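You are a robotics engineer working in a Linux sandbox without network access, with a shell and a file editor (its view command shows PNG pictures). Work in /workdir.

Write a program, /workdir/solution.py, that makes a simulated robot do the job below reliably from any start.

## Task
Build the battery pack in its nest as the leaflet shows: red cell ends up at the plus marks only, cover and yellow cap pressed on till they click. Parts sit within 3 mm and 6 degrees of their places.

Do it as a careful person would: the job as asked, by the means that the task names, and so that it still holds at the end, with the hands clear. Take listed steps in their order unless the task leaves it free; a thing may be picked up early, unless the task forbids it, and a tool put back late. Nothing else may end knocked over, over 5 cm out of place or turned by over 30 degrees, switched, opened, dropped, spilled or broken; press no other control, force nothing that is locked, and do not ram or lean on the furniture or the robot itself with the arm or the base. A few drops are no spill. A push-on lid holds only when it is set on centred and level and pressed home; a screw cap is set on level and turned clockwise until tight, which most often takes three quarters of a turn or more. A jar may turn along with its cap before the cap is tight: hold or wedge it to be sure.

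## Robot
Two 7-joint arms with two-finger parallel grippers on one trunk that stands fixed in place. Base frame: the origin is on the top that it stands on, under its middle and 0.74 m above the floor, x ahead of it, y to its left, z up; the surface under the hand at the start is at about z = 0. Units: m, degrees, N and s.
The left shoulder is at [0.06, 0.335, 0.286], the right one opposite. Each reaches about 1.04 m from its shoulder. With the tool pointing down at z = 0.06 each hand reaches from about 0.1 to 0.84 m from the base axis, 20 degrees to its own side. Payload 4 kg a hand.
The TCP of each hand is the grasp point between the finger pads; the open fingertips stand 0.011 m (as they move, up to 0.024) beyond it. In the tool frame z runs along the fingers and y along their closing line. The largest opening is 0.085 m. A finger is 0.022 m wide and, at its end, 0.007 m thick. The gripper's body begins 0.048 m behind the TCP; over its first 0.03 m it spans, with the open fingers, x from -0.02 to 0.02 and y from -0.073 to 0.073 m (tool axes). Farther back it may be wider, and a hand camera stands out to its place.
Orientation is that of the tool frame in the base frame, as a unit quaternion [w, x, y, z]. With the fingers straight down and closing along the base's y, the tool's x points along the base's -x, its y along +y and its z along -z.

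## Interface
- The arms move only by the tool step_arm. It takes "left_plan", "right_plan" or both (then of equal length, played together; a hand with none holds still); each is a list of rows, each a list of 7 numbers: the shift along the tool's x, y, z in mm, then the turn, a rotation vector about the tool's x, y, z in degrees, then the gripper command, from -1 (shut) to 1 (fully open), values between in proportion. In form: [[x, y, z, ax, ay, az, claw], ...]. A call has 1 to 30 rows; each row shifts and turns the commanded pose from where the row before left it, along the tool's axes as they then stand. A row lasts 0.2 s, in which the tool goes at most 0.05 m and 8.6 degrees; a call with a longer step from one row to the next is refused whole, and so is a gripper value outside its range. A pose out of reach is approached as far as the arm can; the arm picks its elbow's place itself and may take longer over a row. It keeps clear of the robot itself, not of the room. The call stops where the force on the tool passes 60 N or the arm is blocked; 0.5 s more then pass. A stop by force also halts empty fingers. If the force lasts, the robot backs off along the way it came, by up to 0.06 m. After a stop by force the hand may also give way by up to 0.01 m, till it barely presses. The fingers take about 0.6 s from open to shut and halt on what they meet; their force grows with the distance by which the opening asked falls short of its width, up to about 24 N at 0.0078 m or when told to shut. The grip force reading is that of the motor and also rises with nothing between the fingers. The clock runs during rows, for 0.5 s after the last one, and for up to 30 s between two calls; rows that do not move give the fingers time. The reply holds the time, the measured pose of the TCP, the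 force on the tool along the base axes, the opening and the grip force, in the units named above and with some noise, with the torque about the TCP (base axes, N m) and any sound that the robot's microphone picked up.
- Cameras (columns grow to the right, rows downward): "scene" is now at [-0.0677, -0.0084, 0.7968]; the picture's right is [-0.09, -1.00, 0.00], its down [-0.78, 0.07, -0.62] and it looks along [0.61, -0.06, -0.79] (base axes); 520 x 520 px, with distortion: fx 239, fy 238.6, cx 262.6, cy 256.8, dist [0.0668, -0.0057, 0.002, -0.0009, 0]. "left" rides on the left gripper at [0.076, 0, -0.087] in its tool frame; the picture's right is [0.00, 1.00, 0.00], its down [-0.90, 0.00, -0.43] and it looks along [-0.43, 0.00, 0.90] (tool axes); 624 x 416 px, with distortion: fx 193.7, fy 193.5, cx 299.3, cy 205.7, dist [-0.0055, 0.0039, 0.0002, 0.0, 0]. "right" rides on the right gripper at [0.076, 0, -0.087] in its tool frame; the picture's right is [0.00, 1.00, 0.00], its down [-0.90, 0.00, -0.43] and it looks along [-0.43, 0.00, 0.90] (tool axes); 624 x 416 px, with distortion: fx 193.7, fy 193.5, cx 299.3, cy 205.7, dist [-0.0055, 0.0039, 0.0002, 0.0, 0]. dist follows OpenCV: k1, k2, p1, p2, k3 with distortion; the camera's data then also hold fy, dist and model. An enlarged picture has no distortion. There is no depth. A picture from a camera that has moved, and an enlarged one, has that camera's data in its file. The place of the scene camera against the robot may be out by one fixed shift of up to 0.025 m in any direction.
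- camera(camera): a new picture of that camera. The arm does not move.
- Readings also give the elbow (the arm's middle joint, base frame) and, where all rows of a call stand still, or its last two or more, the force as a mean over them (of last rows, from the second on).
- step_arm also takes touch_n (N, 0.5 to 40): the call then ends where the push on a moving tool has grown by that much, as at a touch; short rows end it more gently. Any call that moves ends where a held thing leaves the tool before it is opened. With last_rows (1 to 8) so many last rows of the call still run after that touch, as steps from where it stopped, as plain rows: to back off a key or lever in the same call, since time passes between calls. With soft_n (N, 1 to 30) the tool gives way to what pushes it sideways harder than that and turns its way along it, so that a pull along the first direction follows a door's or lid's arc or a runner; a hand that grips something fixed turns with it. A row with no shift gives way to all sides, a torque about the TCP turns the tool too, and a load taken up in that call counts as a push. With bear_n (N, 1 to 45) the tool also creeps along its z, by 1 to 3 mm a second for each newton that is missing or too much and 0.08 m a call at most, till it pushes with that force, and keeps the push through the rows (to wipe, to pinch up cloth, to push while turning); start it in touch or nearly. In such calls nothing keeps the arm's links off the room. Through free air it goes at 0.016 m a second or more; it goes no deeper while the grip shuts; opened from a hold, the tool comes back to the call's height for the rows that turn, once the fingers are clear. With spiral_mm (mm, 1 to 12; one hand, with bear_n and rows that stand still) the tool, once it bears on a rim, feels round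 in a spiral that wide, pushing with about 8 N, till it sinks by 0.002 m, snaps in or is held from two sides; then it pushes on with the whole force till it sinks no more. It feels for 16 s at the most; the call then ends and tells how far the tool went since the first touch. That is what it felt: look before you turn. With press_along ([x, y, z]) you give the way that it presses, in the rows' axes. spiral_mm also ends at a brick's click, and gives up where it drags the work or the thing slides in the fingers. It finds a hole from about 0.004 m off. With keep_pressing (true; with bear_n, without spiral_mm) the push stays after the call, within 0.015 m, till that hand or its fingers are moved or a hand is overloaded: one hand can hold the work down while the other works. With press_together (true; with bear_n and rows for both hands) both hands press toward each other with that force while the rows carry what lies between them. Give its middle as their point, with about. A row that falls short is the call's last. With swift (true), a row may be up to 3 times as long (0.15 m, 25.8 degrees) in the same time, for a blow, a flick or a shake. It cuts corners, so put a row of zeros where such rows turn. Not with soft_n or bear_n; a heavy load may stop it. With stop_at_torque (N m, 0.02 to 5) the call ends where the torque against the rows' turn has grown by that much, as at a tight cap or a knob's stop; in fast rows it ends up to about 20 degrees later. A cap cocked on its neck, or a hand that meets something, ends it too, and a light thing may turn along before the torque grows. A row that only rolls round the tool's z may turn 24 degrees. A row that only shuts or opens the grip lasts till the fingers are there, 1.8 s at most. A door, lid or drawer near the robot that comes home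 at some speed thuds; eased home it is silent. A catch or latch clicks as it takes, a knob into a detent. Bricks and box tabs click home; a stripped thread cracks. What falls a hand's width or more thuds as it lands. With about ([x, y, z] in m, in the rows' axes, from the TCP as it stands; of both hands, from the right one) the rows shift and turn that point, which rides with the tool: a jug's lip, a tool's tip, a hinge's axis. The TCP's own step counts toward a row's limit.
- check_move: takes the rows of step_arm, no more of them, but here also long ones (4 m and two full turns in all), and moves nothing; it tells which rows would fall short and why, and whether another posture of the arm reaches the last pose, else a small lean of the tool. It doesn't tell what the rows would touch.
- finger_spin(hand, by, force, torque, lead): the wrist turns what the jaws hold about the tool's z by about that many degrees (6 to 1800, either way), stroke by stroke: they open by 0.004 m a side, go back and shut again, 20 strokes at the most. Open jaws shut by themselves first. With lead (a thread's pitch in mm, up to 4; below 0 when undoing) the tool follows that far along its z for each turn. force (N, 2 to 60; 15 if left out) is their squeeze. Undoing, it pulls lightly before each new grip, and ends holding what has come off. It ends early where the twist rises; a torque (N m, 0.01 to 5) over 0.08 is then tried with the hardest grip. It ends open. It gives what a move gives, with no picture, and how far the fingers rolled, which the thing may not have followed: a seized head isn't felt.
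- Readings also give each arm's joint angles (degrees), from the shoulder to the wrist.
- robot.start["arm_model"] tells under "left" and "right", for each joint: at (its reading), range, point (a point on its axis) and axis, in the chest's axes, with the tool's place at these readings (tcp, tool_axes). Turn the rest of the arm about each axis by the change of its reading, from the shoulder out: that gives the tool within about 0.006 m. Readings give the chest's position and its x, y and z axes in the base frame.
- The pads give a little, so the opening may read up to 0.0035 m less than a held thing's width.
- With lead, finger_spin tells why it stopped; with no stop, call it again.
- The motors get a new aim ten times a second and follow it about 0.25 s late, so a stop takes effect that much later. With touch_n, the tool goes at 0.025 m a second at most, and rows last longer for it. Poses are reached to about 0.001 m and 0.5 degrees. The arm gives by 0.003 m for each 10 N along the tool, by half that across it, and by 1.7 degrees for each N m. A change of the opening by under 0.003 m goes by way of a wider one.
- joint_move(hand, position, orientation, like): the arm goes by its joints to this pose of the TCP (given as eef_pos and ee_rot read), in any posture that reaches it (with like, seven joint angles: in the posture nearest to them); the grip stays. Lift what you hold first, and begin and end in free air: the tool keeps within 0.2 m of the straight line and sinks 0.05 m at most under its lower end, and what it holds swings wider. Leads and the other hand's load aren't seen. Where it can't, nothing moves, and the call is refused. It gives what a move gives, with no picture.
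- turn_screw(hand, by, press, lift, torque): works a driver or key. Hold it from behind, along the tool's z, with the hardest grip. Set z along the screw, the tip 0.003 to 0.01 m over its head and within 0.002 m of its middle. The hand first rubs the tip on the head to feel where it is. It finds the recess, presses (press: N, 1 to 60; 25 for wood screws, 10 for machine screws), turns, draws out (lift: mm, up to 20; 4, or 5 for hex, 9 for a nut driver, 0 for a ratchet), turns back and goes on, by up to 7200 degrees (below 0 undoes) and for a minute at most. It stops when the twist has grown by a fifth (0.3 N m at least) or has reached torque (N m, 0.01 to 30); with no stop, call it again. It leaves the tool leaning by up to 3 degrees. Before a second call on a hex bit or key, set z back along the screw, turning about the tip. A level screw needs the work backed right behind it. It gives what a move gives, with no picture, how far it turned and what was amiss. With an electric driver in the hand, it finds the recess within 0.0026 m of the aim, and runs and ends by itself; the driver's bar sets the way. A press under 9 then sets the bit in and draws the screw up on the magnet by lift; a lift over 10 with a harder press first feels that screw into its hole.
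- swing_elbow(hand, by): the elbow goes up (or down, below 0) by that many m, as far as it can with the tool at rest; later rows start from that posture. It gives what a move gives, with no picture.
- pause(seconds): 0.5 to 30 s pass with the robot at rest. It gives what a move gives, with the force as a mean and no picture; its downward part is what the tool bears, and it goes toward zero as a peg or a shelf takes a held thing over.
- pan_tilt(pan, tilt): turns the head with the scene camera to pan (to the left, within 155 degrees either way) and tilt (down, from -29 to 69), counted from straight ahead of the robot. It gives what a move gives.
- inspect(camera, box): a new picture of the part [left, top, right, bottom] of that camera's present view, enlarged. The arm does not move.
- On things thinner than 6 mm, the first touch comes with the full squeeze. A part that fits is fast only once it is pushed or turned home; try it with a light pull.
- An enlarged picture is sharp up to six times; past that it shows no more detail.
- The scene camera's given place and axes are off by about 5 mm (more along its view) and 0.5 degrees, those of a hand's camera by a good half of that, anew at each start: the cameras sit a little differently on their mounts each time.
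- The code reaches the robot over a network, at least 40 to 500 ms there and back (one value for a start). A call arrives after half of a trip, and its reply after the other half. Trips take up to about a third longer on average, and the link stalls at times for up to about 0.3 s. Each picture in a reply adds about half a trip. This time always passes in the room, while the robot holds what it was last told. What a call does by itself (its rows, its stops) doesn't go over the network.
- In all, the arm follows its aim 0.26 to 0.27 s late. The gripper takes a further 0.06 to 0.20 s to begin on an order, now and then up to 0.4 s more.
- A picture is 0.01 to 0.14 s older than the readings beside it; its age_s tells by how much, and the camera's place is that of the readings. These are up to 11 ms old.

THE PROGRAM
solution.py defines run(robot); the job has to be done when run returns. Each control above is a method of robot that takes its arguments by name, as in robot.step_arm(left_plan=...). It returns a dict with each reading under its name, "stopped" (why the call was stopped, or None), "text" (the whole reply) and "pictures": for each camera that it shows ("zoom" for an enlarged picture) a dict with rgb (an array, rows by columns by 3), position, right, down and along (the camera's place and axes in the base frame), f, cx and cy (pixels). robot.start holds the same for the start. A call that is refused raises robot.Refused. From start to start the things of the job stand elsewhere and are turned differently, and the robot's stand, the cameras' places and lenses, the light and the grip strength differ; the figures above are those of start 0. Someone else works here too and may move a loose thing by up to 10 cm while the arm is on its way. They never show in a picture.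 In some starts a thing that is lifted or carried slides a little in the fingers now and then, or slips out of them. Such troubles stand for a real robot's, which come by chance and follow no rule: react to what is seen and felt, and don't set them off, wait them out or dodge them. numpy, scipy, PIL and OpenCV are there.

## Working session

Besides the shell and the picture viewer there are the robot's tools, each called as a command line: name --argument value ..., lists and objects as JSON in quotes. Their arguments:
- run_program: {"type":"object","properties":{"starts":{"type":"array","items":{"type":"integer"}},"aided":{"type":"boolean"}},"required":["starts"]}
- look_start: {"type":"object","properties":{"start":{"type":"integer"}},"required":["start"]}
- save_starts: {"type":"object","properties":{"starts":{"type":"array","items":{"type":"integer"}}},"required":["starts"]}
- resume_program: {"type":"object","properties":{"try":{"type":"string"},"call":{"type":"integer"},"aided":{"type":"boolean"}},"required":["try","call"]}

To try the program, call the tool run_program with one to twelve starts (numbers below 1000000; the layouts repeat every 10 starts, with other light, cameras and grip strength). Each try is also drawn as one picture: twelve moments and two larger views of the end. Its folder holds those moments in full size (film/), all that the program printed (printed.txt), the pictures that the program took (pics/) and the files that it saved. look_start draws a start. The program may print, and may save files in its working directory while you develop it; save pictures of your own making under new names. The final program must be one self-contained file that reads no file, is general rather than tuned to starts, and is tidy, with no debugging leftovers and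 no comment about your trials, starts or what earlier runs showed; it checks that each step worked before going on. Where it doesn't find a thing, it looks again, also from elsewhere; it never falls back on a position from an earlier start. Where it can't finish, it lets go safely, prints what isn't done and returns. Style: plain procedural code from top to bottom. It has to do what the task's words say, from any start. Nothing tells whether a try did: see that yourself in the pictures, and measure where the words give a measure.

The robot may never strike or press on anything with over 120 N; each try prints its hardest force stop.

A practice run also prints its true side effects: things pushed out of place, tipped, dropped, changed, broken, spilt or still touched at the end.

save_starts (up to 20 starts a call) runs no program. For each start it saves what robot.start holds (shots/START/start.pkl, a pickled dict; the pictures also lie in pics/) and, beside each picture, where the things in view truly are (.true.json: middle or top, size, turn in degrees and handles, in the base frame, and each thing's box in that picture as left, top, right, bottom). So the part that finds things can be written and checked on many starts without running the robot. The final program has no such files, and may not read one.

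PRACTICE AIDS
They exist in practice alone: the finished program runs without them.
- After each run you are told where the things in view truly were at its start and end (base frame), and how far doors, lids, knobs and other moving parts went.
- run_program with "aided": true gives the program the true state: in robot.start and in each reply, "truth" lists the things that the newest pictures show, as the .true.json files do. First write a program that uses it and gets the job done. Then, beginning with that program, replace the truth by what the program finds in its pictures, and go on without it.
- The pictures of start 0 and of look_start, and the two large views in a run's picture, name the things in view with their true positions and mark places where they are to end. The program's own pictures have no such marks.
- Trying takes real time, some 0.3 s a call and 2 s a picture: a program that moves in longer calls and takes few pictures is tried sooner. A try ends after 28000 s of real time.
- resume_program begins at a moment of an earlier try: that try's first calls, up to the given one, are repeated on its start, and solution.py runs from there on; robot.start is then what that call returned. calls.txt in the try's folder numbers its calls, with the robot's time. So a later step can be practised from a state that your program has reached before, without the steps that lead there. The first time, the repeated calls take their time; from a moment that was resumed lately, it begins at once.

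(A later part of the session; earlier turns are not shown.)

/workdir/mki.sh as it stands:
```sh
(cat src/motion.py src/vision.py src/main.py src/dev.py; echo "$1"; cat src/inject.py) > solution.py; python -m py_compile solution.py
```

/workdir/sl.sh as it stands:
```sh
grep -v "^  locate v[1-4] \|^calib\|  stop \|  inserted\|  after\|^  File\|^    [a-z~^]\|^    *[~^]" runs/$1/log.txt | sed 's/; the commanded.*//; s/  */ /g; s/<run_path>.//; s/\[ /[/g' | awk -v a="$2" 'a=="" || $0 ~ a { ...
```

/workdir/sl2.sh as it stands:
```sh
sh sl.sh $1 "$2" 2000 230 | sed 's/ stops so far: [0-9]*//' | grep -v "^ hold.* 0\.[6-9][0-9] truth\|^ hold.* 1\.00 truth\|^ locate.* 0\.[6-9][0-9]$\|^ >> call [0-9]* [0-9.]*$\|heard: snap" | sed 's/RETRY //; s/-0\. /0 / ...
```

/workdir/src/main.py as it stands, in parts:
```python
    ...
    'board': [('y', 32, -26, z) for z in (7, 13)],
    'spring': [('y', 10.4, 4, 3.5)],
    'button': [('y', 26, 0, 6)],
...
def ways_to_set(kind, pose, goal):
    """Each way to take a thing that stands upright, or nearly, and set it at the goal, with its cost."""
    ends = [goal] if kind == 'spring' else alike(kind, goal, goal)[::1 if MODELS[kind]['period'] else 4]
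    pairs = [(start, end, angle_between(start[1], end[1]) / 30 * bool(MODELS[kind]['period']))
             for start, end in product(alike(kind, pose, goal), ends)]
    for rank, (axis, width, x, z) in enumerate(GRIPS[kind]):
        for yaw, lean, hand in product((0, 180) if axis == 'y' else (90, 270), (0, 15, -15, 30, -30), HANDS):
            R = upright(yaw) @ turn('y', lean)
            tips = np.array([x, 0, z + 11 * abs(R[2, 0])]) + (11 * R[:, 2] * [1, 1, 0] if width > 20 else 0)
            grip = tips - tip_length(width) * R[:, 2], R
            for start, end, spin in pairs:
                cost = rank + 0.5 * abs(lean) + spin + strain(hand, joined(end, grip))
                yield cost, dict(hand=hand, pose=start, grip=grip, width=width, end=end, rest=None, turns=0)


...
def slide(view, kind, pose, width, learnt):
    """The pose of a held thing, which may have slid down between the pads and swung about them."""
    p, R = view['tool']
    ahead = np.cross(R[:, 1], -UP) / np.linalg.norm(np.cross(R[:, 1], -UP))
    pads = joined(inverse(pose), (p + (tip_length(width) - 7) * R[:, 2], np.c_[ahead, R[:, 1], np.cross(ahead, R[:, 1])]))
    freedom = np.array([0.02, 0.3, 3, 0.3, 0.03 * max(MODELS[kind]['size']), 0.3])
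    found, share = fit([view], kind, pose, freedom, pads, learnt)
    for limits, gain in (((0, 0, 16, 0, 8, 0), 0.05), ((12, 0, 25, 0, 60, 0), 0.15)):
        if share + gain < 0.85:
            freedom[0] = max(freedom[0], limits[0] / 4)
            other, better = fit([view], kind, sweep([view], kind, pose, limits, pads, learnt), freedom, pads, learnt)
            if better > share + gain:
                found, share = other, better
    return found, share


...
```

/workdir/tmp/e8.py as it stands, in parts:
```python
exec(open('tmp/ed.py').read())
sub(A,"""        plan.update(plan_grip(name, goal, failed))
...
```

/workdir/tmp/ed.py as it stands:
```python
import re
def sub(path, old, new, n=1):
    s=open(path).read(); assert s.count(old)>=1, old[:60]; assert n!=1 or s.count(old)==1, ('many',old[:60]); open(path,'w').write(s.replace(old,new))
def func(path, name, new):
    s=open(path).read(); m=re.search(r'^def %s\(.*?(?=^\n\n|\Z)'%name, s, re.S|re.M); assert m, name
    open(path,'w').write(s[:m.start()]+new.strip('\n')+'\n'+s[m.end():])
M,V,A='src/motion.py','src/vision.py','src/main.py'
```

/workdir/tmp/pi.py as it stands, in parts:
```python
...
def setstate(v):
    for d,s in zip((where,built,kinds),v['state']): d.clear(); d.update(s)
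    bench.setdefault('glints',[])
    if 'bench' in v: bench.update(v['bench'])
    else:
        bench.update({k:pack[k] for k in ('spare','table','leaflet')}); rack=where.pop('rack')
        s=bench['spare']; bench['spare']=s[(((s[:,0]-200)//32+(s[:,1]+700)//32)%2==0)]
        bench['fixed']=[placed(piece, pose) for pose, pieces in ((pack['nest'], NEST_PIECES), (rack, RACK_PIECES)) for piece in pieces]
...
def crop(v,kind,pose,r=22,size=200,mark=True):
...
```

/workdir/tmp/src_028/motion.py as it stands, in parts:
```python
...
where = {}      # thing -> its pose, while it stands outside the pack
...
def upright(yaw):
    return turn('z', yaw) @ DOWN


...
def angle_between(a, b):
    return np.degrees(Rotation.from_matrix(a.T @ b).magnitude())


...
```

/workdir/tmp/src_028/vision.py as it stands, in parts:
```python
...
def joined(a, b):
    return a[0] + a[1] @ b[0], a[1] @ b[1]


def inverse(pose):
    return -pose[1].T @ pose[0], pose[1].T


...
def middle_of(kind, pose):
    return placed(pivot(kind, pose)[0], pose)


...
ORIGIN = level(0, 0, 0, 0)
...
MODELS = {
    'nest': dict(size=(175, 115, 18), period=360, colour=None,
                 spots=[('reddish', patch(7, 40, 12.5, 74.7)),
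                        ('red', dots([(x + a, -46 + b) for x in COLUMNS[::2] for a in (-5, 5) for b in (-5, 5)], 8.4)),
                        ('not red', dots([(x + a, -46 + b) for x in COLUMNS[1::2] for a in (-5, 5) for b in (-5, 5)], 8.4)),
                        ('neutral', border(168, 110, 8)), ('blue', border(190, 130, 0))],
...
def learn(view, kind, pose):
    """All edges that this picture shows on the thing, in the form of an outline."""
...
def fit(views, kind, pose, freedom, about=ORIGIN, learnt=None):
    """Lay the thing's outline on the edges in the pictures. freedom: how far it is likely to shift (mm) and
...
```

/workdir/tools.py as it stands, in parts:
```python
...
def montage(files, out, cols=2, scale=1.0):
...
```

View /workdir/tmp/m.png

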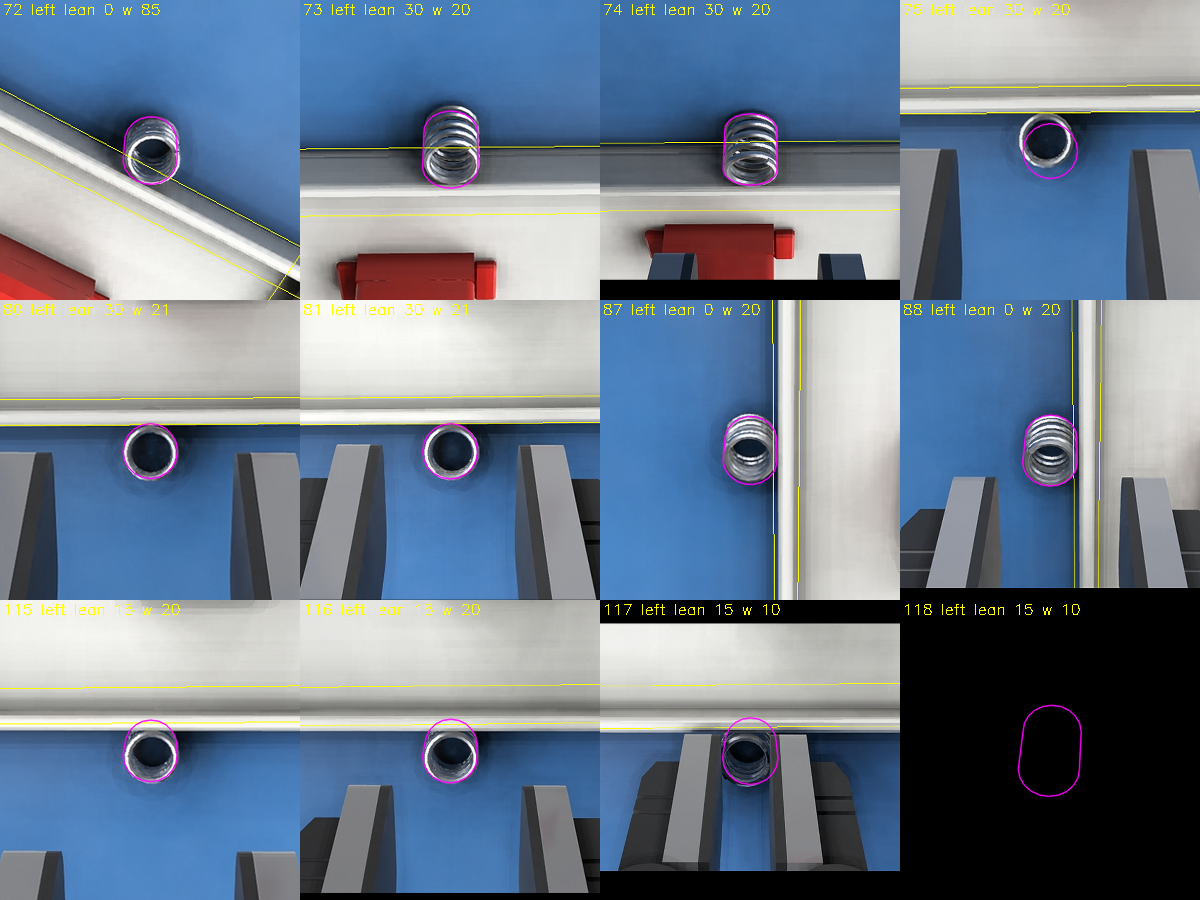

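```bash
cd /workdir; python - <<'E'
exec(open('tmp/ed.py').read())
sub(A,"    'spring': [('y', 10.4, 4, 3.5)],","    'spring': [('y', 10.4, x, 3.5) for x in (4, 8)],")
sub(A,"""            tips = np.array([x, 0, z + 11 * abs(R[2, 0])])""","""            if width < 20 and z + 22 * abs(R[2, 0]) > MODELS[kind]['size'][2]:
                continue
            tips = np.array([x, 0, z + 11 * abs(R[2, 0])])""")
E
sh sl.sh 025_start61 "^narrow plate" 75 170 | sed 's/-0\. /0 /g; s/\. / /g; s/\.\]/]/g' | grep -v "^ >> call [0-9]* [0-9.]* stopped in row" | head -60
```

```text
narrow plate call 207 t 374.5
 locate v53 narrow plate [562.3 78.1 4 ][0 0 91.1] 1.00
 locate v54 narrow plate [562.1 77.8 4 ][0 0 91] 0.68
 picked left psi 181 grip [0 0 30.3] held [0 0 31.6] w 1.6 f 32.1 lean 0
 >> call 218 395.0 heard: thud stopped in row 13 (left hand): the held thing left the tool
 RETRY Trouble: stopped in row 13 (left hand): the held thing left the tool
 locate v56 narrow plate none 0.00
 hunt v57 narrow plate [507.4 -28 26.3][-86 16.2 45.3] 0.51
 RETRY measure v61 narrow plate [507.4 -28 26.3][-86 16.2 45.3] -> [501.9 -41 -0.1][-0.1 7.1 138.9] tilt 7 share 0.54 
 picked right psi 229 grip [0 -12.2 32.6] held [5.2 0 34 ] w 1.2 f 31.3 lean 30
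 hold v65 [-0.2 0 -0.1] [-0.1 -0.4 -0.2] 0.62 
 RETRY measure v70 narrow plate [425.1 -93.4 77.2][0 0 89.9] -> [425.2 -84.7 84.8][-0.4 -60.7 89.9] tilt 61 share 0.75 
 RETRY Trouble: the narrow plate does not sit right call 257
 RETRY go_home right [-11 43 -80 91 43 82 91]
 RETRY measure v75 narrow plate [425.4 -84.8 84.7][-0.2 -60.5 89.7] -> [425 -84.5 84.9][-0.4 -60.7 89.9] tilt 61 share 0.77 
 RETRY Trouble: the fingers did not close on the narrow plate call 275
 RETRY measure v81 narrow plate [426.1 -81.1 84.9][-0.6 -60.4 89.6] -> [426.2 -80.8 85.1][-0.6 -61.3 89.7] tilt 61 share 0.82 
 RETRY Trouble: the fingers did not close on the narrow plate call 294
 RETRY measure v87 narrow plate [426.2 -80.8 85 ][-0.8 -61.5 89.8] -> [426.1 -80.9 84.5][-0.5 -61.2 89.6] tilt 61 share 0.82 
 picked right psi 89 grip [17.8 0 21.1] held [-6.9 0 26.5] w 44.9 f 38.6 lean 55
 RETRY Trouble: the narrow plate could not be lifted call 314
 RETRY measure v94 narrow plate [426.1 -80.9 84.9][-1.1 -61.5 90.6] -> [426.2 -80.8 85 ][0.4 61.1 -89.8] tilt 61 share 0.81 
 RETRY Trouble: the fingers did not close on the narrow plate call 332
 RETRY go_home left [61 57 17 25 4 118 43]
 RETRY measure v100 narrow plate [434.2 -78.6 85.3][0.8 61.3 -88.1] -> [522 -77.9 20.3][-107.8 -18.9 102 ] tilt 107 share 0.51 
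 RETRY measure v104 narrow plate [522 -77.9 20.3][-107.8 -18.9 102 ] -> [535.3 -83.6 1.1][0 0 5.6] tilt 0 share 0.99 
 locate v105 narrow plate [535.7 -82.9 1.1][0 0 5.6] 0.68
 picked right psi 276 grip [0 0 30.3] held [-0.1 0 29.6] w 1.8 f 31.7 lean 0
 hold v107 [3.7 0.2 -12.4] [0 -43.6 0 ] 0.83 SLID 
 hold v108 [0.5 -0.1 -0.4] [0.1 -0.5 -0.1] 0.76 
 hold v109 [0.4 -0.1 -0.4] [0.1 -0.5 -0.1] 0.75 
 hold v110 [0.5 -0.1 -0.5] [0.1 -0.4 -0.1] 0.75 
 hold v111 [0.5 -0.1 -0.5] [0.1 -0.4 -0.1] 0.74 
 hold v112 [0.4 0 -0.3] [0 -0.5 0 ] 0.74 
 hold v113 [0.5 0 -0.5] [0.1 -0.5 -0.1] 0.77 
 hold v114 [0.5 -0.1 -0.5] [0 -0.4 -0.1] 0.76 
 hold v115 [0.4 -0.1 -0.4] [0 -0.4 -0.1] 0.72 
 hold v116 [0.4 -0.1 -0.4] [0.1 -0.4 -0.1] 0.77 
 hold v117 [0.3 -0.1 -0.3] [0.1 -0.2 -0.1] 0.71 
 hold v118 [0.3 -0.1 -0.3] [0 -0.3 0 ] 0.73 
 hold v119 [0 0 0] [0 -0.2 0 ] 0.70 
 hold v120 [-0.2 -0.1 0.2] [0 -0.2 0 ] 0.73 
 hold v121 [-0.2 -0.1 0.2] [0 -0.2 0 ] 0.74 
 RETRY Trouble: the narrow plate does not go in call 409
 RETRY set_down [552 -84 0][0 0 90] got [0.4 -0.3 46.4]
 RETRY go_home right [85 25 57 116 18 14 -53]
 locate v122 narrow plate [563.1 -85.7 0 ][0 0 89.6] 0.90
 RETRY measure v126 narrow plate [563.1 -85.7 0 ][0 0 89.6] -> [563.3 -85.8 0.7][0 0 -90.3] tilt 0 share 1.00 
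 locate v127 narrow plate [563.5 -85.9 0.7][0 0 89.5] 0.68
 picked right psi 180 grip [0 0 30.3] held [0.4 0 29.9] w 1.4 f 31.9 lean 0
 hold v129 [0.2 0 0 ] [0 0.7 -0.1] 0.86 
other wide plate call 442 t 812.3
 locate v131 wide plate [561 130 4][0 0 91.1] 0.57
 picked left psi 181 grip [0 0 30.3] held [-0.4 0 29.8] w 1.5 f 32.0 lean 0
 hold v133 [-0.3 -0.1 0.1] [0.1 -1.3 0 ] 0.91 
wide plate call 460 t 842.0
 locate v135 wide plate [559.9 190.9 4 ][0 0 91.1] 0.57
 picked left psi 181 grip [0 0 30.3] held [0.2 0 30.6] w 1.7 f 32.0 lean 0
 hold v137 [-0.3 -0.1 0.1] [0.1 -1.1 -0.2] 0.86 
board call 474 t 863.6
```

```bash
cd /workdir; cat > tmp/a.py <<'E'
exec(open('tmp/pi.py').read())
K='narrow plate'; run='025_start61'
a=lv(run,106); setstate(a); held=joined(inverse(a['tool']),where[K]); held=(np.array([-0.1,0,29.6]),min((upright(y).T for y in (0,90,180,270)),key=lambda R:angle_between(R,held[1])))
pose=joined(a['tool'],held); L=learn(a,K,pose); ims=[crop(a,K,pose,32,400)]
for n in (107,108):
    b=lv(run,n); pose=joined(b['tool'],held); f,s=slide(b,K,pose,1.8,L); h=joined(inverse(b['tool']),f); print(n,h[0]-held[0],Rotation.from_matrix(h[1]@held[1].T).as_rotvec(degrees=True),s, fit([b],K,pose,[.02,.3,.3,.3,.3,.3],ORIGIN,L)[1]); ims.append(crop(b,K,pose,32,400))
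montage(ims,'tmp/m.png',3,1)
E
timeout 570 python tmp/a.py
```

```text
107 [  3.41   0.18 -12.06] [ -0.02 -42.18  -0.03] 0.8279411764705882 0.6367647058823529
108 [ 0.22  0.04 -0.53] [-0.03 -1.31 -0.04] 0.7176470588235294 0.7073529411764706
```

View /workdir/tmp/m.png

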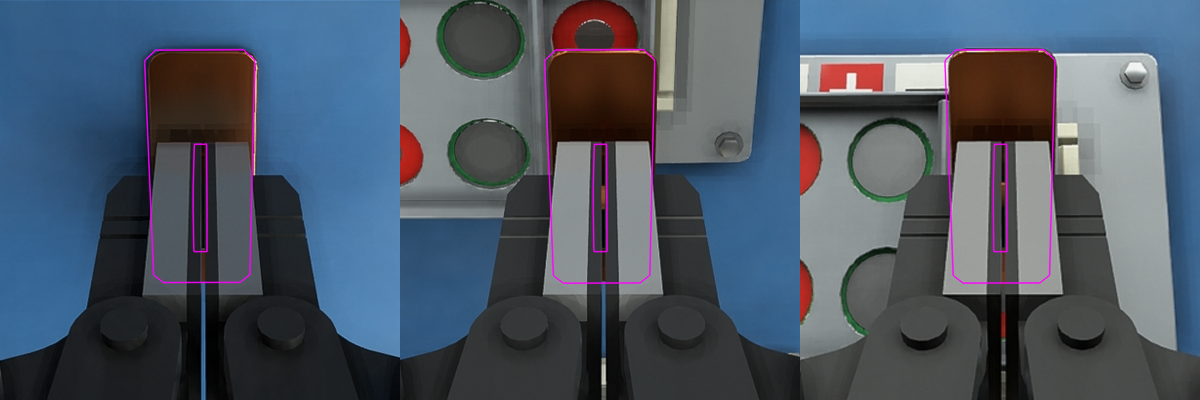

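```bash
cd /workdir; python - <<'E'
exec(open('tmp/ed.py').read())
sub(A,"            if better > share + gain:\n","            if better > share + gain and (middle_of(kind, other) - middle_of(kind, pose))[2] < 4:\n")
E
timeout 570 python tmp/a.py; sh mki.sh "SALT=11; P_BUILD=1; P_DROP=0.12; N_TOPPLE=0; NAMES=[]"; cp -r src tmp/src_029
```

```text
107 [-0.03  0.05  0.15] [ 0.03 -0.13 -0.09] 0.6352941176470588 0.6367647058823529
108 [ 0.22  0.04 -0.53] [-0.03 -1.31 -0.04] 0.7176470588235294 0.7073529411764706
```

run_program --starts '[0,1,2,3,4,5,6,7,8,9]' --aided true

```text
start 0: the program ran to its end; ended at 1116 s after 516 calls; force stops 0; side effects: none; picture: runs/029_start0/film.png
truly, at the start (base frame, m): pack shell middle [0.387, -0.227, 0.012], turned 84.0 degrees; pack cell middle [0.462, -0.216, 0.039], turned 90.0 degrees; pack cell middle [0.462, -0.3, 0.039], turned 90.0 degrees; pack cell middle [0.462, -0.258, 0.039], turned 90.0 degrees; pack cell middle [0.462, -0.342, 0.039], turned 90.0 degrees; pack cell middle [0.462, -0.384, 0.039], turned 90.0 degrees; pack cell middle [0.508, -0.258, 0.039], turned 90.0 degrees; pack cell middle [0.508, -0.216, 0.039], turned 90.0 degrees; pack cell middle [0.508, -0.3, 0.039], turned 90.0 degrees; pack cell middle [0.508, -0.342, 0.039], turned 90.0 degrees; pack cell middle [0.508, -0.384, 0.039], turned 90.0 degrees; cell frame middle [0.355, -0.433, 0.008], turned 55.0 degrees; narrow bus plate middle [0.524, 0.086, 0.012], turned 86.0 degrees; wide bus plate middle [0.528, 0.138, 0.012], turned 86.0 degrees; wide bus plate middle [0.532, 0.198, 0.012], turned 86.0 degrees; protection board middle [0.4, 0.163, 0.011], turned 76.0 degrees
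truly, at the end (base frame, m): pack shell middle [0.425, -0.049, 0.02], turned 90.0 degrees; pack cell middle [0.413, -0.092, 0.043], turned 91.0 degrees; pack cell middle [0.413, -0.049, 0.043], turned 90.0 degrees; pack cell middle [0.438, -0.071, 0.043], turned 90.0 degrees; pack cell middle [0.438, -0.028, 0.043], turned 90.0 degrees; pack cell middle [0.413, -0.006, 0.043], turned 90.0 degrees; pack cell middle [0.438, -0.092, 0.043], turned 90.0 degrees; pack cell middle [0.413, -0.071, 0.043], turned 90.0 degrees; pack cell middle [0.413, -0.028, 0.043], turned 91.0 degrees; pack cell middle [0.438, -0.049, 0.043], turned 54.0 degrees; pack cell middle [0.438, -0.006, 0.043], turned 91.0 degrees; cell frame middle [0.425, -0.049, 0.074], turned 90.0 degrees; narrow bus plate middle [0.425, -0.092, 0.085], turned 90.0 degrees; wide bus plate middle [0.425, -0.061, 0.085], turned 90.0 degrees; wide bus plate middle [0.426, -0.017, 0.085], turned 90.0 degrees; protection board middle [0.426, -0.05, 0.092], turned 90.0 degrees
cell 9: the cell 9 has left the fingers
narrow plate: the narrow plate has left the fingers
narrow plate: the fingers met something beside the narrow plate
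narrow plate: the fingers met something beside the narrow plate
wide plate: the wide plate has left the fingers

start 1: the program ran to its end; ended at 1164 s after 559 calls; force stops 0; side effects: none; picture: runs/029_start1/film.png
truly, at the start (base frame, m): pack shell middle [0.389, -0.217, 0.012], turned 107.0 degrees; pack cell middle [0.462, -0.216, 0.039], turned 90.0 degrees; pack cell middle [0.462, -0.3, 0.039], turned 90.0 degrees; pack cell middle [0.462, -0.258, 0.039], turned 90.0 degrees; pack cell middle [0.462, -0.342, 0.039], turned 90.0 degrees; pack cell middle [0.462, -0.384, 0.039], turned 90.0 degrees; pack cell middle [0.508, -0.258, 0.039], turned 90.0 degrees; pack cell middle [0.508, -0.216, 0.039], turned 90.0 degrees; pack cell middle [0.508, -0.3, 0.039], turned 90.0 degrees; pack cell middle [0.508, -0.342, 0.039], turned 90.0 degrees; pack cell middle [0.508, -0.384, 0.039], turned 90.0 degrees; cell frame middle [0.285, -0.274, 0.008], turned 93.0 degrees; narrow bus plate middle [0.562, 0.079, 0.012], turned 91.0 degrees; wide bus plate middle [0.561, 0.131, 0.012], turned 91.0 degrees; wide bus plate middle [0.56, 0.192, 0.012], turned 91.0 degrees; protection board middle [0.404, 0.148, 0.011], turned 65.0 degrees
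truly, at the end (base frame, m): pack shell middle [0.426, -0.05, 0.02], turned 90.0 degrees; pack cell middle [0.413, -0.093, 0.043], turned 90.0 degrees; pack cell middle [0.413, -0.049, 0.043], turned 90.0 degrees; pack cell middle [0.438, -0.071, 0.043], turned 90.0 degrees; pack cell middle [0.438, -0.028, 0.043], turned 90.0 degrees; pack cell middle [0.439, -0.093, 0.043], turned -101.0 degrees; pack cell middle [0.413, -0.071, 0.043], turned 90.0 degrees; pack cell middle [0.413, -0.028, 0.043], turned 90.0 degrees; pack cell middle [0.438, -0.05, 0.043], turned 90.0 degrees; pack cell middle [0.438, -0.007, 0.043], turned 90.0 degrees; narrow bus plate middle [0.426, -0.093, 0.085], turned 90.0 degrees; wide bus plate middle [0.426, -0.06, 0.085], turned 90.0 degrees; wide bus plate middle [0.426, -0.017, 0.085], turned 90.0 degrees; protection board middle [0.426, -0.05, 0.092], turned 91.0 degrees; latch spring middle [0.425, -0.007, 0.089], turned 2.0 degrees; release key middle [0.426, -0.007, 0.096], turned 90.0 degrees
cell 7: the cell 7 has left the fingers
board: the board has left the fingers
cover: the cover has left the fingers

start 2: the program ran to its end; ended at 1738 s after 792 calls; force stops 0; side effects: none; picture: runs/029_start2/film.png
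truly, at the start (base frame, m): pack shell middle [0.382, -0.235, 0.012], turned 107.0 degrees; pack cell middle [0.462, -0.216, 0.039], turned 90.0 degrees; pack cell middle [0.462, -0.3, 0.039], turned 90.0 degrees; pack cell middle [0.462, -0.258, 0.039], turned 90.0 degrees; pack cell middle [0.462, -0.342, 0.039], turned 90.0 degrees; pack cell middle [0.462, -0.384, 0.039], turned 90.0 degrees; pack cell middle [0.508, -0.258, 0.039], turned 90.0 degrees; pack cell middle [0.508, -0.216, 0.039], turned 90.0 degrees; pack cell middle [0.508, -0.3, 0.039], turned 90.0 degrees; pack cell middle [0.508, -0.342, 0.039], turned 90.0 degrees; pack cell middle [0.508, -0.384, 0.039], turned 90.0 degrees; cell frame middle [0.336, -0.385, 0.008], turned 101.0 degrees; narrow bus plate middle [0.472, 0.159, 0.012], turned 72.0 degrees; wide bus plate middle [0.489, 0.208, 0.012], turned 72.0 degrees; wide bus plate middle [0.508, 0.266, 0.012], turned 72.0 degrees; protection board middle [0.362, 0.177, 0.011], turned 90.0 degrees
truly, at the end (base frame, m): pack shell middle [0.425, -0.05, 0.02], turned 90.0 degrees; pack cell middle [0.412, -0.093, 0.043], turned 92.0 degrees; pack cell middle [0.412, -0.05, 0.043], turned 90.0 degrees; pack cell middle [0.438, -0.072, 0.043], turned -124.0 degrees; pack cell middle [0.438, -0.029, 0.043], turned 93.0 degrees; pack cell middle [0.413, -0.008, 0.043], turned 30.0 degrees; pack cell middle [0.438, -0.093, 0.043], turned 123.0 degrees; pack cell middle [0.413, -0.072, 0.043], turned 90.0 degrees; pack cell middle [0.413, -0.028, 0.043], turned 90.0 degrees; pack cell middle [0.437, -0.05, 0.043], turned -56.0 degrees; pack cell middle [0.438, -0.007, 0.043], turned 90.0 degrees; cell frame middle [0.418, -0.124, 0.051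], turned 91.0 degrees; narrow bus plate middle [0.472, 0.159, 0.012], turned 72.0 degrees; wide bus plate middle [0.489, 0.208, 0.012], turned 72.0 degrees; wide bus plate middle [0.508, 0.266, 0.012], turned 72.0 degrees; protection board middle [0.362, 0.177, 0.011], turned 90.0 degrees
shell: the shell has left the fingers
shell: the shell does not go in
shell: the shell has left the fingers
shell: the shell does not go in
cell 7: the cell 7 has left the fingers
cell 7: the cell 7 hangs askew in the fingers
cell 9: the cell 9 has left the fingers
cell 5: stopped in row 19 (right hand): the held thing left the tool; the commanded pose is now the measured one
cell 2: the cell 2 has left the fingers
frame: the frame has left the fingers
frame: the fingers did not close on the frame
frame: the fingers did not close on the frame
frame: the right hand fell short of its goal
frame: the right hand fell short of its goal
frame: the right hand fell short of its goal
frame: the right hand fell short of its goal
frame: the right hand fell short of its goal
frame: the right hand fell short of its goal
frame: the right hand fell short of its goal
Not finished: the frame could not be set in

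start 3: the program ran to its end; ended at 932 s after 454 calls; force stops 0; side effects: none; picture: runs/029_start3/film.png
truly, at the start (base frame, m): pack shell middle [0.35, -0.228, 0.012], turned 101.0 degrees; pack cell middle [0.462, -0.216, 0.039], turned 90.0 degrees; pack cell middle [0.462, -0.3, 0.039], turned 90.0 degrees; pack cell middle [0.462, -0.258, 0.039], turned 90.0 degrees; pack cell middle [0.462, -0.342, 0.039], turned 90.0 degrees; pack cell middle [0.462, -0.384, 0.039], turned 90.0 degrees; pack cell middle [0.508, -0.258, 0.039], turned 90.0 degrees; pack cell middle [0.508, -0.216, 0.039], turned 90.0 degrees; pack cell middle [0.508, -0.3, 0.039], turned 90.0 degrees; pack cell middle [0.508, -0.342, 0.039], turned 90.0 degrees; pack cell middle [0.508, -0.384, 0.039], turned 90.0 degrees; cell frame middle [0.327, -0.415, 0.008], turned 122.0 degrees; narrow bus plate middle [0.56, 0.082, 0.012], turned 98.0 degrees; wide bus plate middle [0.552, 0.133, 0.012], turned 98.0 degrees; wide bus plate middle [0.543, 0.193, 0.012], turned 98.0 degrees; protection board middle [0.37, 0.169, 0.011], turned 79.0 degrees
truly, at the end (base frame, m): pack shell middle [0.426, -0.05, 0.02], turned 90.0 degrees; pack cell middle [0.413, -0.092, 0.043], turned 90.0 degrees; pack cell middle [0.413, -0.05, 0.043], turned 89.0 degrees; pack cell middle [0.438, -0.071, 0.043], turned 89.0 degrees; pack cell middle [0.438, -0.028, 0.043], turned 90.0 degrees; pack cell middle [0.413, -0.006, 0.043], turned 90.0 degrees; pack cell middle [0.438, -0.092, 0.043], turned 90.0 degrees; pack cell middle [0.413, -0.071, 0.043], turned 90.0 degrees; pack cell middle [0.413, -0.029, 0.043], turned 90.0 degrees; pack cell middle [0.438, -0.05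, 0.043], turned 90.0 degrees; pack cell middle [0.438, -0.007, 0.043], turned 90.0 degrees; cell frame middle [0.426, -0.05, 0.074], turned 90.0 degrees; narrow bus plate middle [0.426, -0.093, 0.085], turned 89.0 degrees; wide bus plate middle [0.425, -0.06, 0.085], turned 89.0 degrees; wide bus plate middle [0.425, -0.017, 0.085], turned 90.0 degrees; protection board middle [0.426, -0.05, 0.092], turned 89.0 degrees
frame: the frame has left the fingers
board: the board has left the fingers
spring: the spring has left the fingers

start 4: the program ran to its end; ended at 2684 s after 1420 calls; force stops 0; side effects: none; picture: runs/029_start4/film.png
truly, at the start (base frame, m): pack shell middle [0.386, -0.237, 0.012], turned 83.0 degrees; pack cell middle [0.462, -0.216, 0.039], turned 90.0 degrees; pack cell middle [0.462, -0.3, 0.039], turned 90.0 degrees; pack cell middle [0.462, -0.258, 0.039], turned 90.0 degrees; pack cell middle [0.462, -0.342, 0.039], turned 90.0 degrees; pack cell middle [0.462, -0.384, 0.039], turned 90.0 degrees; pack cell middle [0.508, -0.258, 0.039], turned 90.0 degrees; pack cell middle [0.508, -0.216, 0.039], turned 90.0 degrees; pack cell middle [0.508, -0.3, 0.039], turned 90.0 degrees; pack cell middle [0.508, -0.342, 0.039], turned 90.0 degrees; pack cell middle [0.508, -0.384, 0.039], turned 90.0 degrees; cell frame middle [0.252, -0.367, 0.008], turned 93.0 degrees; narrow bus plate middle [0.55, 0.006, 0.012], turned 91.0 degrees; wide bus plate middle [0.549, 0.058, 0.012], turned 91.0 degrees; wide bus plate middle [0.549, 0.119, 0.012], turned 91.0 degrees; protection board middle [0.408, 0.138, 0.011], turned 86.0 degrees
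truly, at the end (base frame, m): pack shell middle [0.426, -0.049, 0.02], turned 90.0 degrees; pack cell middle [0.413, -0.092, 0.043], turned 90.0 degrees; pack cell middle [0.413, -0.049, 0.043], turned 90.0 degrees; pack cell middle [0.438, -0.07, 0.043], turned 90.0 degrees; pack cell middle [0.438, -0.027, 0.043], turned 91.0 degrees; pack cell middle [0.413, -0.006, 0.043], turned 90.0 degrees; pack cell middle [0.438, -0.092, 0.043], turned 91.0 degrees; pack cell middle [0.413, -0.071, 0.043], turned 91.0 degrees; pack cell middle [0.413, -0.027, 0.043], turned 91.0 degrees; pack cell middle [0.438, -0.049, 0.043], turned 90.0 degrees; pack cell middle [0.438, -0.006, 0.043], turned 91.0 degrees; cell frame middle [0.426, -0.049, 0.074], turned 90.0 degrees; narrow bus plate middle [0.426, -0.091, 0.085], turned 90.0 degrees; wide bus plate middle [0.426, -0.059, 0.085], turned 90.0 degrees; wide bus plate middle [0.426, -0.016, 0.085], turned 90.0 degrees; protection board middle [0.427, -0.047, 0.092], turned 90.0 degrees
button: the button has left the fingers
cap: the cap has left the fingers
cap: the cap does not go in
cap: the cap does not go in
cap: the cap does not go in
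cap: the cap does not go in
cap: the cap does not go in
cap: the cap does not go in
cap: the cap does not go in
cap: the cap does not go in
cap: the cap does not go in
Not finished: the cap could not be set in

start 5: the program ran to its end; ended at 688 s after 397 calls; force stops 0; side effects: none; picture: runs/029_start5/film.png
truly, at the start (base frame, m): pack shell middle [0.375, -0.123, 0.012], turned 98.0 degrees; pack cell middle [0.462, -0.116, 0.039], turned 90.0 degrees; pack cell middle [0.462, -0.2, 0.039], turned 90.0 degrees; pack cell middle [0.462, -0.158, 0.039], turned 90.0 degrees; pack cell middle [0.462, -0.242, 0.039], turned 90.0 degrees; pack cell middle [0.462, -0.284, 0.039], turned 90.0 degrees; pack cell middle [0.508, -0.158, 0.039], turned 90.0 degrees; pack cell middle [0.508, -0.116, 0.039], turned 90.0 degrees; pack cell middle [0.508, -0.2, 0.039], turned 90.0 degrees; pack cell middle [0.508, -0.242, 0.039], turned 90.0 degrees; pack cell middle [0.508, -0.284, 0.039], turned 90.0 degrees; cell frame middle [0.326, -0.311, 0.008], turned 77.0 degrees; narrow bus plate middle [0.558, 0.243, 0.012], turned 97.0 degrees; wide bus plate middle [0.552, 0.294, 0.012], turned 97.0 degrees; wide bus plate middle [0.544, 0.355, 0.012], turned 97.0 degrees; protection board middle [0.367, 0.227, 0.011], turned 77.0 degrees
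truly, at the end (base frame, m): pack shell middle [0.425, 0.05, 0.02], turned 90.0 degrees; pack cell middle [0.413, 0.007, 0.043], turned 46.0 degrees; pack cell middle [0.413, 0.05, 0.043], turned 90.0 degrees; pack cell middle [0.438, 0.029, 0.043], turned 46.0 degrees; pack cell middle [0.438, 0.072, 0.043], turned 90.0 degrees; pack cell middle [0.412, 0.094, 0.043], turned 90.0 degrees; pack cell middle [0.438, 0.007, 0.043], turned 90.0 degrees; pack cell middle [0.413, 0.029, 0.043], turned 46.0 degrees; pack cell middle [0.412, 0.072, 0.043], turned 91.0 degrees; pack cell middle [0.438, 0.051, 0.043], turned 91.0 degrees; pack cell middle [0.438, 0.094, 0.043], turned 89.0 degrees; cell frame middle [0.425, 0.05, 0.074], turned 90.0 degrees; narrow bus plate middle [0.425, 0.007, 0.085], turned 90.0 degrees; wide bus plate middle [0.426, 0.039, 0.085], turned 90.0 degrees; wide bus plate middle [0.425, 0.082, 0.085], turned 90.0 degrees; protection board middle [0.426, 0.049, 0.092], turned 90.0 degrees

start 6: the program ran to its end; ended at 1235 s after 547 calls; force stops 0; side effects: none; picture: runs/029_start6/film.png
truly, at the start (base frame, m): pack shell middle [0.38, -0.096, 0.012], turned 90.0 degrees; pack cell middle [0.462, -0.116, 0.039], turned 90.0 degrees; pack cell middle [0.462, -0.2, 0.039], turned 90.0 degrees; pack cell middle [0.462, -0.158, 0.039], turned 90.0 degrees; pack cell middle [0.462, -0.242, 0.039], turned 90.0 degrees; pack cell middle [0.462, -0.284, 0.039], turned 90.0 degrees; pack cell middle [0.508, -0.158, 0.039], turned 90.0 degrees; pack cell middle [0.508, -0.116, 0.039], turned 90.0 degrees; pack cell middle [0.508, -0.2, 0.039], turned 90.0 degrees; pack cell middle [0.508, -0.242, 0.039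], turned 90.0 degrees; pack cell middle [0.508, -0.284, 0.039], turned 90.0 degrees; cell frame middle [0.367, -0.31, 0.008], turned 90.0 degrees; narrow bus plate middle [0.483, 0.256, 0.012], turned 78.0 degrees; wide bus plate middle [0.494, 0.307, 0.012], turned 78.0 degrees; wide bus plate middle [0.506, 0.367, 0.012], turned 78.0 degrees; protection board middle [0.365, 0.255, 0.011], turned 93.0 degrees
truly, at the end (base frame, m): pack shell middle [0.426, 0.05, 0.02], turned 90.0 degrees; pack cell middle [0.413, 0.007, 0.043], turned 45.0 degrees; pack cell middle [0.413, 0.05, 0.043], turned 90.0 degrees; pack cell middle [0.438, 0.029, 0.043], turned 101.0 degrees; pack cell middle [0.438, 0.072, 0.043], turned 99.0 degrees; pack cell middle [0.413, 0.094, 0.043], turned 90.0 degrees; pack cell middle [0.438, 0.007, 0.043], turned 90.0 degrees; pack cell middle [0.413, 0.029, 0.043], turned 11.0 degrees; pack cell middle [0.413, 0.072, 0.043], turned 90.0 degrees; pack cell middle [0.438, 0.05, 0.043], turned 91.0 degrees; pack cell middle [0.438, 0.093, 0.043], turned 80.0 degrees; cell frame middle [0.425, 0.05, 0.074], turned 90.0 degrees; narrow bus plate middle [0.426, 0.007, 0.085], turned 90.0 degrees; wide bus plate middle [0.426, 0.039, 0.085], turned 90.0 degrees; wide bus plate middle [0.426, 0.082, 0.085], turned 90.0 degrees; protection board middle [0.425, 0.049, 0.092], turned 90.0 degrees
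cell 6: the cell 6 has left the fingers
cell 6: the cell 6 could not be lifted
cell 2: the cell 2 has left the fingers
cap: stopped in row 19 (right hand): the held thing left the tool; the commanded pose is now the measured one
cap: the cap has left the fingers

start 7: the program ran to its end; ended at 1033 s after 464 calls; force stops 0; side effects: none; picture: runs/029_start7/film.png
truly, at the start (base frame, m): pack shell middle [0.348, -0.064, 0.012], turned 114.0 degrees; pack cell middle [0.462, -0.116, 0.039], turned 90.0 degrees; pack cell middle [0.462, -0.2, 0.039], turned 90.0 degrees; pack cell middle [0.462, -0.158, 0.039], turned 90.0 degrees; pack cell middle [0.462, -0.242, 0.039], turned 90.0 degrees; pack cell middle [0.462, -0.284, 0.039], turned 90.0 degrees; pack cell middle [0.508, -0.158, 0.039], turned 90.0 degrees; pack cell middle [0.508, -0.116, 0.039], turned 90.0 degrees; pack cell middle [0.508, -0.2, 0.039], turned 90.0 degrees; pack cell middle [0.508, -0.242, 0.039], turned 90.0 degrees; pack cell middle [0.508, -0.284, 0.039], turned 90.0 degrees; cell frame middle [0.289, -0.313, 0.008], turned 79.0 degrees; narrow bus plate middle [0.461, 0.245, 0.012], turned 87.0 degrees; wide bus plate middle [0.463, 0.297, 0.012], turned 87.0 degrees; wide bus plate middle [0.466, 0.358, 0.012], turned 87.0 degrees; protection board middle [0.328, 0.158, 0.011], turned 97.0 degrees
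truly, at the end (base frame, m): pack shell middle [0.425, 0.05, 0.02], turned 90.0 degrees; pack cell middle [0.412, 0.007, 0.043], turned 45.0 degrees; pack cell middle [0.412, 0.05, 0.043], turned 91.0 degrees; pack cell middle [0.437, 0.029, 0.043], turned 45.0 degrees; pack cell middle [0.437, 0.072, 0.043], turned 89.0 degrees; pack cell middle [0.412, 0.093, 0.043], turned 91.0 degrees; pack cell middle [0.437, 0.007, 0.043], turned 90.0 degrees; pack cell middle [0.412, 0.028, 0.043], turned 45.0 degrees; pack cell middle [0.412, 0.072, 0.043], turned 89.0 degrees; pack cell middle [0.438, 0.05, 0.043], turned 124.0 degrees; pack cell middle [0.437, 0.093, 0.043], turned 90.0 degrees; cell frame middle [0.425, 0.05, 0.074], turned 90.0 degrees; narrow bus plate middle [0.425, 0.006, 0.085], turned 90.0 degrees; wide bus plate middle [0.425, 0.04, 0.085], turned 90.0 degrees; wide bus plate middle [0.425, 0.082, 0.085], turned 90.0 degrees; protection board middle [0.426, 0.05, 0.092], turned 90.0 degrees
shell: the shell has left the fingers
cell 9: the cell 9 has left the fingers

start 8: the program ran to its end; ended at 826 s after 452 calls; force stops 0; side effects: none; picture: runs/029_start8/film.png
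truly, at the start (base frame, m): pack shell middle [0.384, -0.244, 0.012], turned 74.0 degrees; pack cell middle [0.462, -0.216, 0.039], turned 90.0 degrees; pack cell middle [0.462, -0.3, 0.039], turned 90.0 degrees; pack cell middle [0.462, -0.258, 0.039], turned 90.0 degrees; pack cell middle [0.462, -0.342, 0.039], turned 90.0 degrees; pack cell middle [0.462, -0.384, 0.039], turned 90.0 degrees; pack cell middle [0.508, -0.258, 0.039], turned 90.0 degrees; pack cell middle [0.508, -0.216, 0.039], turned 90.0 degrees; pack cell middle [0.508, -0.3, 0.039], turned 90.0 degrees; pack cell middle [0.508, -0.342, 0.039], turned 90.0 degrees; pack cell middle [0.508, -0.384, 0.039], turned 90.0 degrees; cell frame middle [0.275, -0.351, 0.008], turned 72.0 degrees; narrow bus plate middle [0.562, 0.07, 0.012], turned 113.0 degrees; wide bus plate middle [0.542, 0.118, 0.012], turned 113.0 degrees; wide bus plate middle [0.518, 0.174, 0.012], turned 113.0 degrees; protection board middle [0.365, 0.099, 0.011], turned 83.0 degrees
truly, at the end (base frame, m): pack shell middle [0.425, -0.05, 0.02], turned 90.0 degrees; pack cell middle [0.413, -0.094, 0.043], turned -146.0 degrees; pack cell middle [0.413, -0.05, 0.043], turned 91.0 degrees; pack cell middle [0.438, -0.072, 0.043], turned 89.0 degrees; pack cell middle [0.438, -0.029, 0.043], turned 91.0 degrees; pack cell middle [0.413, -0.007, 0.043], turned 90.0 degrees; pack cell middle [0.438, -0.093, 0.043], turned 90.0 degrees; pack cell middle [0.413, -0.072, 0.043], turned 90.0 degrees; pack cell middle [0.413, -0.029, 0.043], turned 90.0 degrees; pack cell middle [0.438, -0.05, 0.043], turned 91.0 degrees; pack cell middle [0.438, -0.007, 0.043], turned 90.0 degrees; cell frame middle [0.425, -0.051, 0.074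], turned 90.0 degrees; narrow bus plate middle [0.425, -0.093, 0.085], turned 90.0 degrees; wide bus plate middle [0.426, -0.062, 0.085], turned 90.0 degrees; wide bus plate middle [0.425, -0.018, 0.085], turned 90.0 degrees; protection board middle [0.426, -0.051, 0.092], turned 90.0 degrees
cell 1: the cell 1 has left the fingers
board: the board has left the fingers

start 9: the program ran to its end; ended at 655 s after 376 calls; force stops 0; side effects: none; picture: runs/029_start9/film.png
truly, at the start (base frame, m): pack shell middle [0.328, -0.332, 0.012], turned 105.0 degrees; pack cell middle [0.462, -0.316, 0.039], turned 90.0 degrees; pack cell middle [0.462, -0.4, 0.039], turned 90.0 degrees; pack cell middle [0.462, -0.358, 0.039], turned 90.0 degrees; pack cell middle [0.462, -0.442, 0.039], turned 90.0 degrees; pack cell middle [0.462, -0.484, 0.039], turned 90.0 degrees; pack cell middle [0.508, -0.358, 0.039], turned 90.0 degrees; pack cell middle [0.508, -0.316, 0.039], turned 90.0 degrees; pack cell middle [0.508, -0.4, 0.039], turned 90.0 degrees; pack cell middle [0.508, -0.442, 0.039], turned 90.0 degrees; pack cell middle [0.508, -0.484, 0.039], turned 90.0 degrees; cell frame middle [0.336, -0.5, 0.008], turned 59.0 degrees; narrow bus plate middle [0.504, -0.004, 0.012], turned 85.0 degrees; wide bus plate middle [0.508, 0.048, 0.012], turned 85.0 degrees; wide bus plate middle [0.513, 0.109, 0.012], turned 85.0 degrees; protection board middle [0.374, 0.059, 0.011], turned 76.0 degrees
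truly, at the end (base frame, m): pack shell middle [0.425, -0.15, 0.02], turned 90.0 degrees; pack cell middle [0.413, -0.192, 0.043], turned 90.0 degrees; pack cell middle [0.413, -0.149, 0.043], turned 90.0 degrees; pack cell middle [0.438, -0.171, 0.043], turned 90.0 degrees; pack cell middle [0.438, -0.128, 0.043], turned 90.0 degrees; pack cell middle [0.413, -0.106, 0.043], turned 90.0 degrees; pack cell middle [0.438, -0.192, 0.043], turned 90.0 degrees; pack cell middle [0.413, -0.171, 0.043], turned 90.0 degrees; pack cell middle [0.413, -0.128, 0.043], turned 90.0 degrees; pack cell middle [0.438, -0.15, 0.043], turned 90.0 degrees; pack cell middle [0.438, -0.107, 0.043], turned 90.0 degrees; cell frame middle [0.426, -0.149, 0.074], turned 90.0 degrees; narrow bus plate middle [0.426, -0.193, 0.085], turned 90.0 degrees; wide bus plate middle [0.426, -0.16, 0.085], turned 90.0 degrees; wide bus plate middle [0.425, -0.118, 0.085], turned 90.0 degrees; protection board middle [0.426, -0.149, 0.092], turned 91.0 degrees
```

```bash
cd /workdir; sh sl2.sh 029_start2 "^frame call" 42 | sed 's/truth cell frame//' | cut -c1-190; echo; sh sl.sh 029_start4 "^cover call" 50 170 | sed 's/-0\. /0 /g; s/\. / /g; s/\.\]/]/g; s/truth-est.*//' | cut -c1-150
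```

```text
frame call 647 t 1295.8
 picked right psi 280 grip [0 0 25.1] held [0.1 0 24.8] w 50.1 f 24.6 lean 0 
 INJECT drop frame f 0.81 row 12 18
 Trouble: the frame has left the fingers call 655
 locate v181 frame none 0.00
 hunt v182 frame [452.1 -419.4 28.3][94.4 -1.3 179.6] 0.42
 measure v186 frame [452.1 -419.4 28.3][94.4 -1.3 179.6] -> [475.3 -401.2 14.4][81 -0.1 0 ] tilt 81 share 0.24  [-57.3 285.1 35.3] tilt 62 yaw 91.0
 go_home right [-60 46 -90 97 46 85 84]
 hunt v190 frame [612.6 -304.7 95 ][70.8 14.5 85.1] 0.59
 measure v194 frame [612.6 -304.7 95 ][70.8 14.5 85.1] -> [648 -320.7 24.2][-97.8 -0.1 -90 ] tilt 98 share 0.40  [-237.9 196.7 27.8] tilt 62 yaw 91.0
 Trouble: the fingers did not close on the frame call 695
 measure v201 frame [648.4 -332.2 24.2][-97.8 -0.1 -89.9] -> [672 -391.1 17.1][163.1 -0.9 89.7] tilt 163 share 0.32  [-256.3 267 41.5] tilt 62 yaw 91.0
 measure v205 frame [672 -391.1 17.1][163.1 -0.9 89.7] -> [664 -381.9 15.4][140.6 -0.1 90 ] tilt 141 share 0.34  [-251.1 257.8 41.8] tilt 62 yaw 91.0
 Trouble: the fingers did not close on the frame call 723
 go_home right [-45 46 -20 78 -48 66 -18]
 go_home right [-68 48 -60 93 -12 40 137]
 measure v211 frame [664.3 -377.1 15.4][140.6 -0.1 90.2] -> [653.6 -370.2 23.4][111.3 0 90 ] tilt 111 share 0.39  [-243.1 246.2 30.6] tilt 62 yaw 91.0
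 go_home right [12 80 -8 2 36 118 92]
 Trouble: the right hand fell short of its goal call 743 [692 -322 133] [12 81 -9 2 36 117 92]
 go_home right [13 80 28 2 1 118 -87]
 Trouble: the right hand fell short of its goal call 749 [690 -322 132] [13 80 22 2 6 117 -88]
 go_home right [-4 76 -56 4 55 117 91]
 Trouble: the right hand fell short of its goal call 755 [692 -370 130] [-4 78 -11 3 12 116 93]
 measure v216 frame [655.5 -367.6 23.4][111.3 0 90 ] -> [653.1 -363.8 23.3][109.9 0 90 ] tilt 110 share 0.39  [-242.6 239.8 30.4] tilt 62 yaw 91.0
 go_home right [-1 78 2 2 2 118 -76]
 Trouble: the right hand fell short of its goal call 774 [679 -369 142] [-2 77 9 4 -6 118 -81]
 go_home right [-4 77 -10 1 6 118 78]
 Trouble: the right hand fell short of its goal call 779 [678 -354 142] [-4 76 -17 7 15 116 86]
 go_home right [0 77 16 1 -12 118 -77]
 Trouble: the right hand fell short of its goal call 784 [680 -352 142] [-1 77 7 3 -5 119 -82]
 go_home right [-2 76 -12 2 8 118 78]
 Trouble: the right hand fell short of its goal call 789 [680 -336 142] [-2 76 -18 6 16 117 85]
END 792 1738.0 real 1800

cover call 357 t 765.3
 locate v90 cover [420 271.2 0 ][0 0 66.2] 0.89
 picked left psi 66 grip [0 0 61.9] held [0.7 0 61.6] w 56.1 f 20.9 lean 0 
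 hold v92 [-0.1 0.1 0 ] [-0.1 -0.1 0 ] 0.76 
 >> call 375 806.7 heard: snap
cap call 379 t 812.9
 locate v94 cap [422.9 -499.5 0 ][0 0 119.2] 1.00
 picked right psi 119 grip [0 0 25] held [-0.1 0 25.7] w 44.7 f 20.9 lean 0 
 INJECT drop cap f 0.66 row 11 21
 RETRY Trouble: the cap has left the fingers call 388
 locate v96 cap none 0.00
 hunt v97 cap [373.7 -254.5 16 ][-179.8 5.3 98.6] 0.89
 RETRY measure v101 cap [373.7 -254.5 16 ][-179.8 5.3 98.6] -> [372.9 -252.8 1.6][0 0 99.1] tilt 0 share 0.91 truth pack cell [40.1 159.8 35.2] tilt 0
 locate v102 cap [372.7 -252.9 1.6][0 0 99.1] 0.87
 locate v103 cap [372.7 -252.2 1.6][0 0 99.1] 0.77
 picked right psi 279 grip [0 0 25] held [0.1 0 24.9] w 45.2 f 20.9 lean 0 
 hold v105 [0 0 0] [-0.1 -0.1 0.1] 0.86 
 hold v106 [0 0 0.1] [-0.1 -0.1 -0.1] 0.88 
 hold v107 [0 0 0.1] [0 -0.1 -0.1] 0.86 
 hold v108 [0 0 0] [-0.1 -0.1 0 ] 0.86 
 hold v109 [0 0 0.1] [-0.1 0 0.1] 0.87 
 hold v110 [0 0 0.1] [-0.1 -0.1 0.1] 0.88 
 hold v111 [0 0 0.1] [-0.2 0 0.1] 0.88 
 hold v112 [0 0 0.1] [-0.1 -0.1 0.1] 0.87 
 hold v113 [0 0 0.1] [-0.1 0 0.1] 0.90 
 hold v114 [0 0 0.1] [-0.1 0 0.1] 0.89 
 hold v115 [0 0 0.1] [-0.1 0 0.1] 0.87 
 hold v116 [0 -0.1 0.1] [-0.1 -0.1 0.1] 0.89 
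 hold v117 [0 0 0] [-0.2 -0.1 0.2] 0.88 
 hold v118 [0 0 0.1] [-0.2 0 0.2] 0.88 
 hold v119 [0 0 0] [-0.2 -0.1 0.2] 0.87 
 RETRY Trouble: the cap does not go in call 506
 RETRY set_down [552 -524 0][0 0 180] got [1.5 0.2 1.2]
 locate v120 cap [552.9 -524 0 ][0 0 -0.1] 1.00
 RETRY measure v124 cap [552.9 -524 0 ][0 0 -0.1] -> [553 -523.8 1.2][0 0 -0.2] tilt 0 share 0.96 truth pack cell [-115 430.8 35.7] tilt 0 yaw 91.0
 locate v125 cap [553.2 -524 1.2][0 0 -0.2] 1.00
 picked right psi 180 grip [0 0 25] held [0.9 0 25.2] w 44.7 f 20.9 lean 0 
 hold v127 [0 0 -0] [0 -0.1 0.1] 0.76 
 hold v128 [0 0 -0] [0.1 -0.1 0 ] 0.77 
 hold v129 [0 0 -0] [0.1 -0.1 0 ] 0.74 
 hold v130 [0 0 -0] [0.1 -0.1 0 ] 0.75 
 hold v131 [0 0 -0] [0.1 -0.1 0 ] 0.73 
 hold v132 [0 0 -0] [0.1 -0.1 0 ] 0.77 
 hold v133 [0 0 -0] [0.1 -0.1 0 ] 0.74 
 hold v134 [0 0 -0] [0 0 0] 0.75 
 hold v135 [0 0 -0] [0.1 0 0 ] 0.74 
 hold v136 [0 0 -0] [0.1 0 0 ] 0.75 
 hold v137 [0 0 -0] [0.1 0 0 ] 0.74 
 hold v138 [0 0 -0] [0.1 -0.1 0 ] 0.74 
 hold v139 [0 0 -0] [0.1 0 0 ] 0.74 
```

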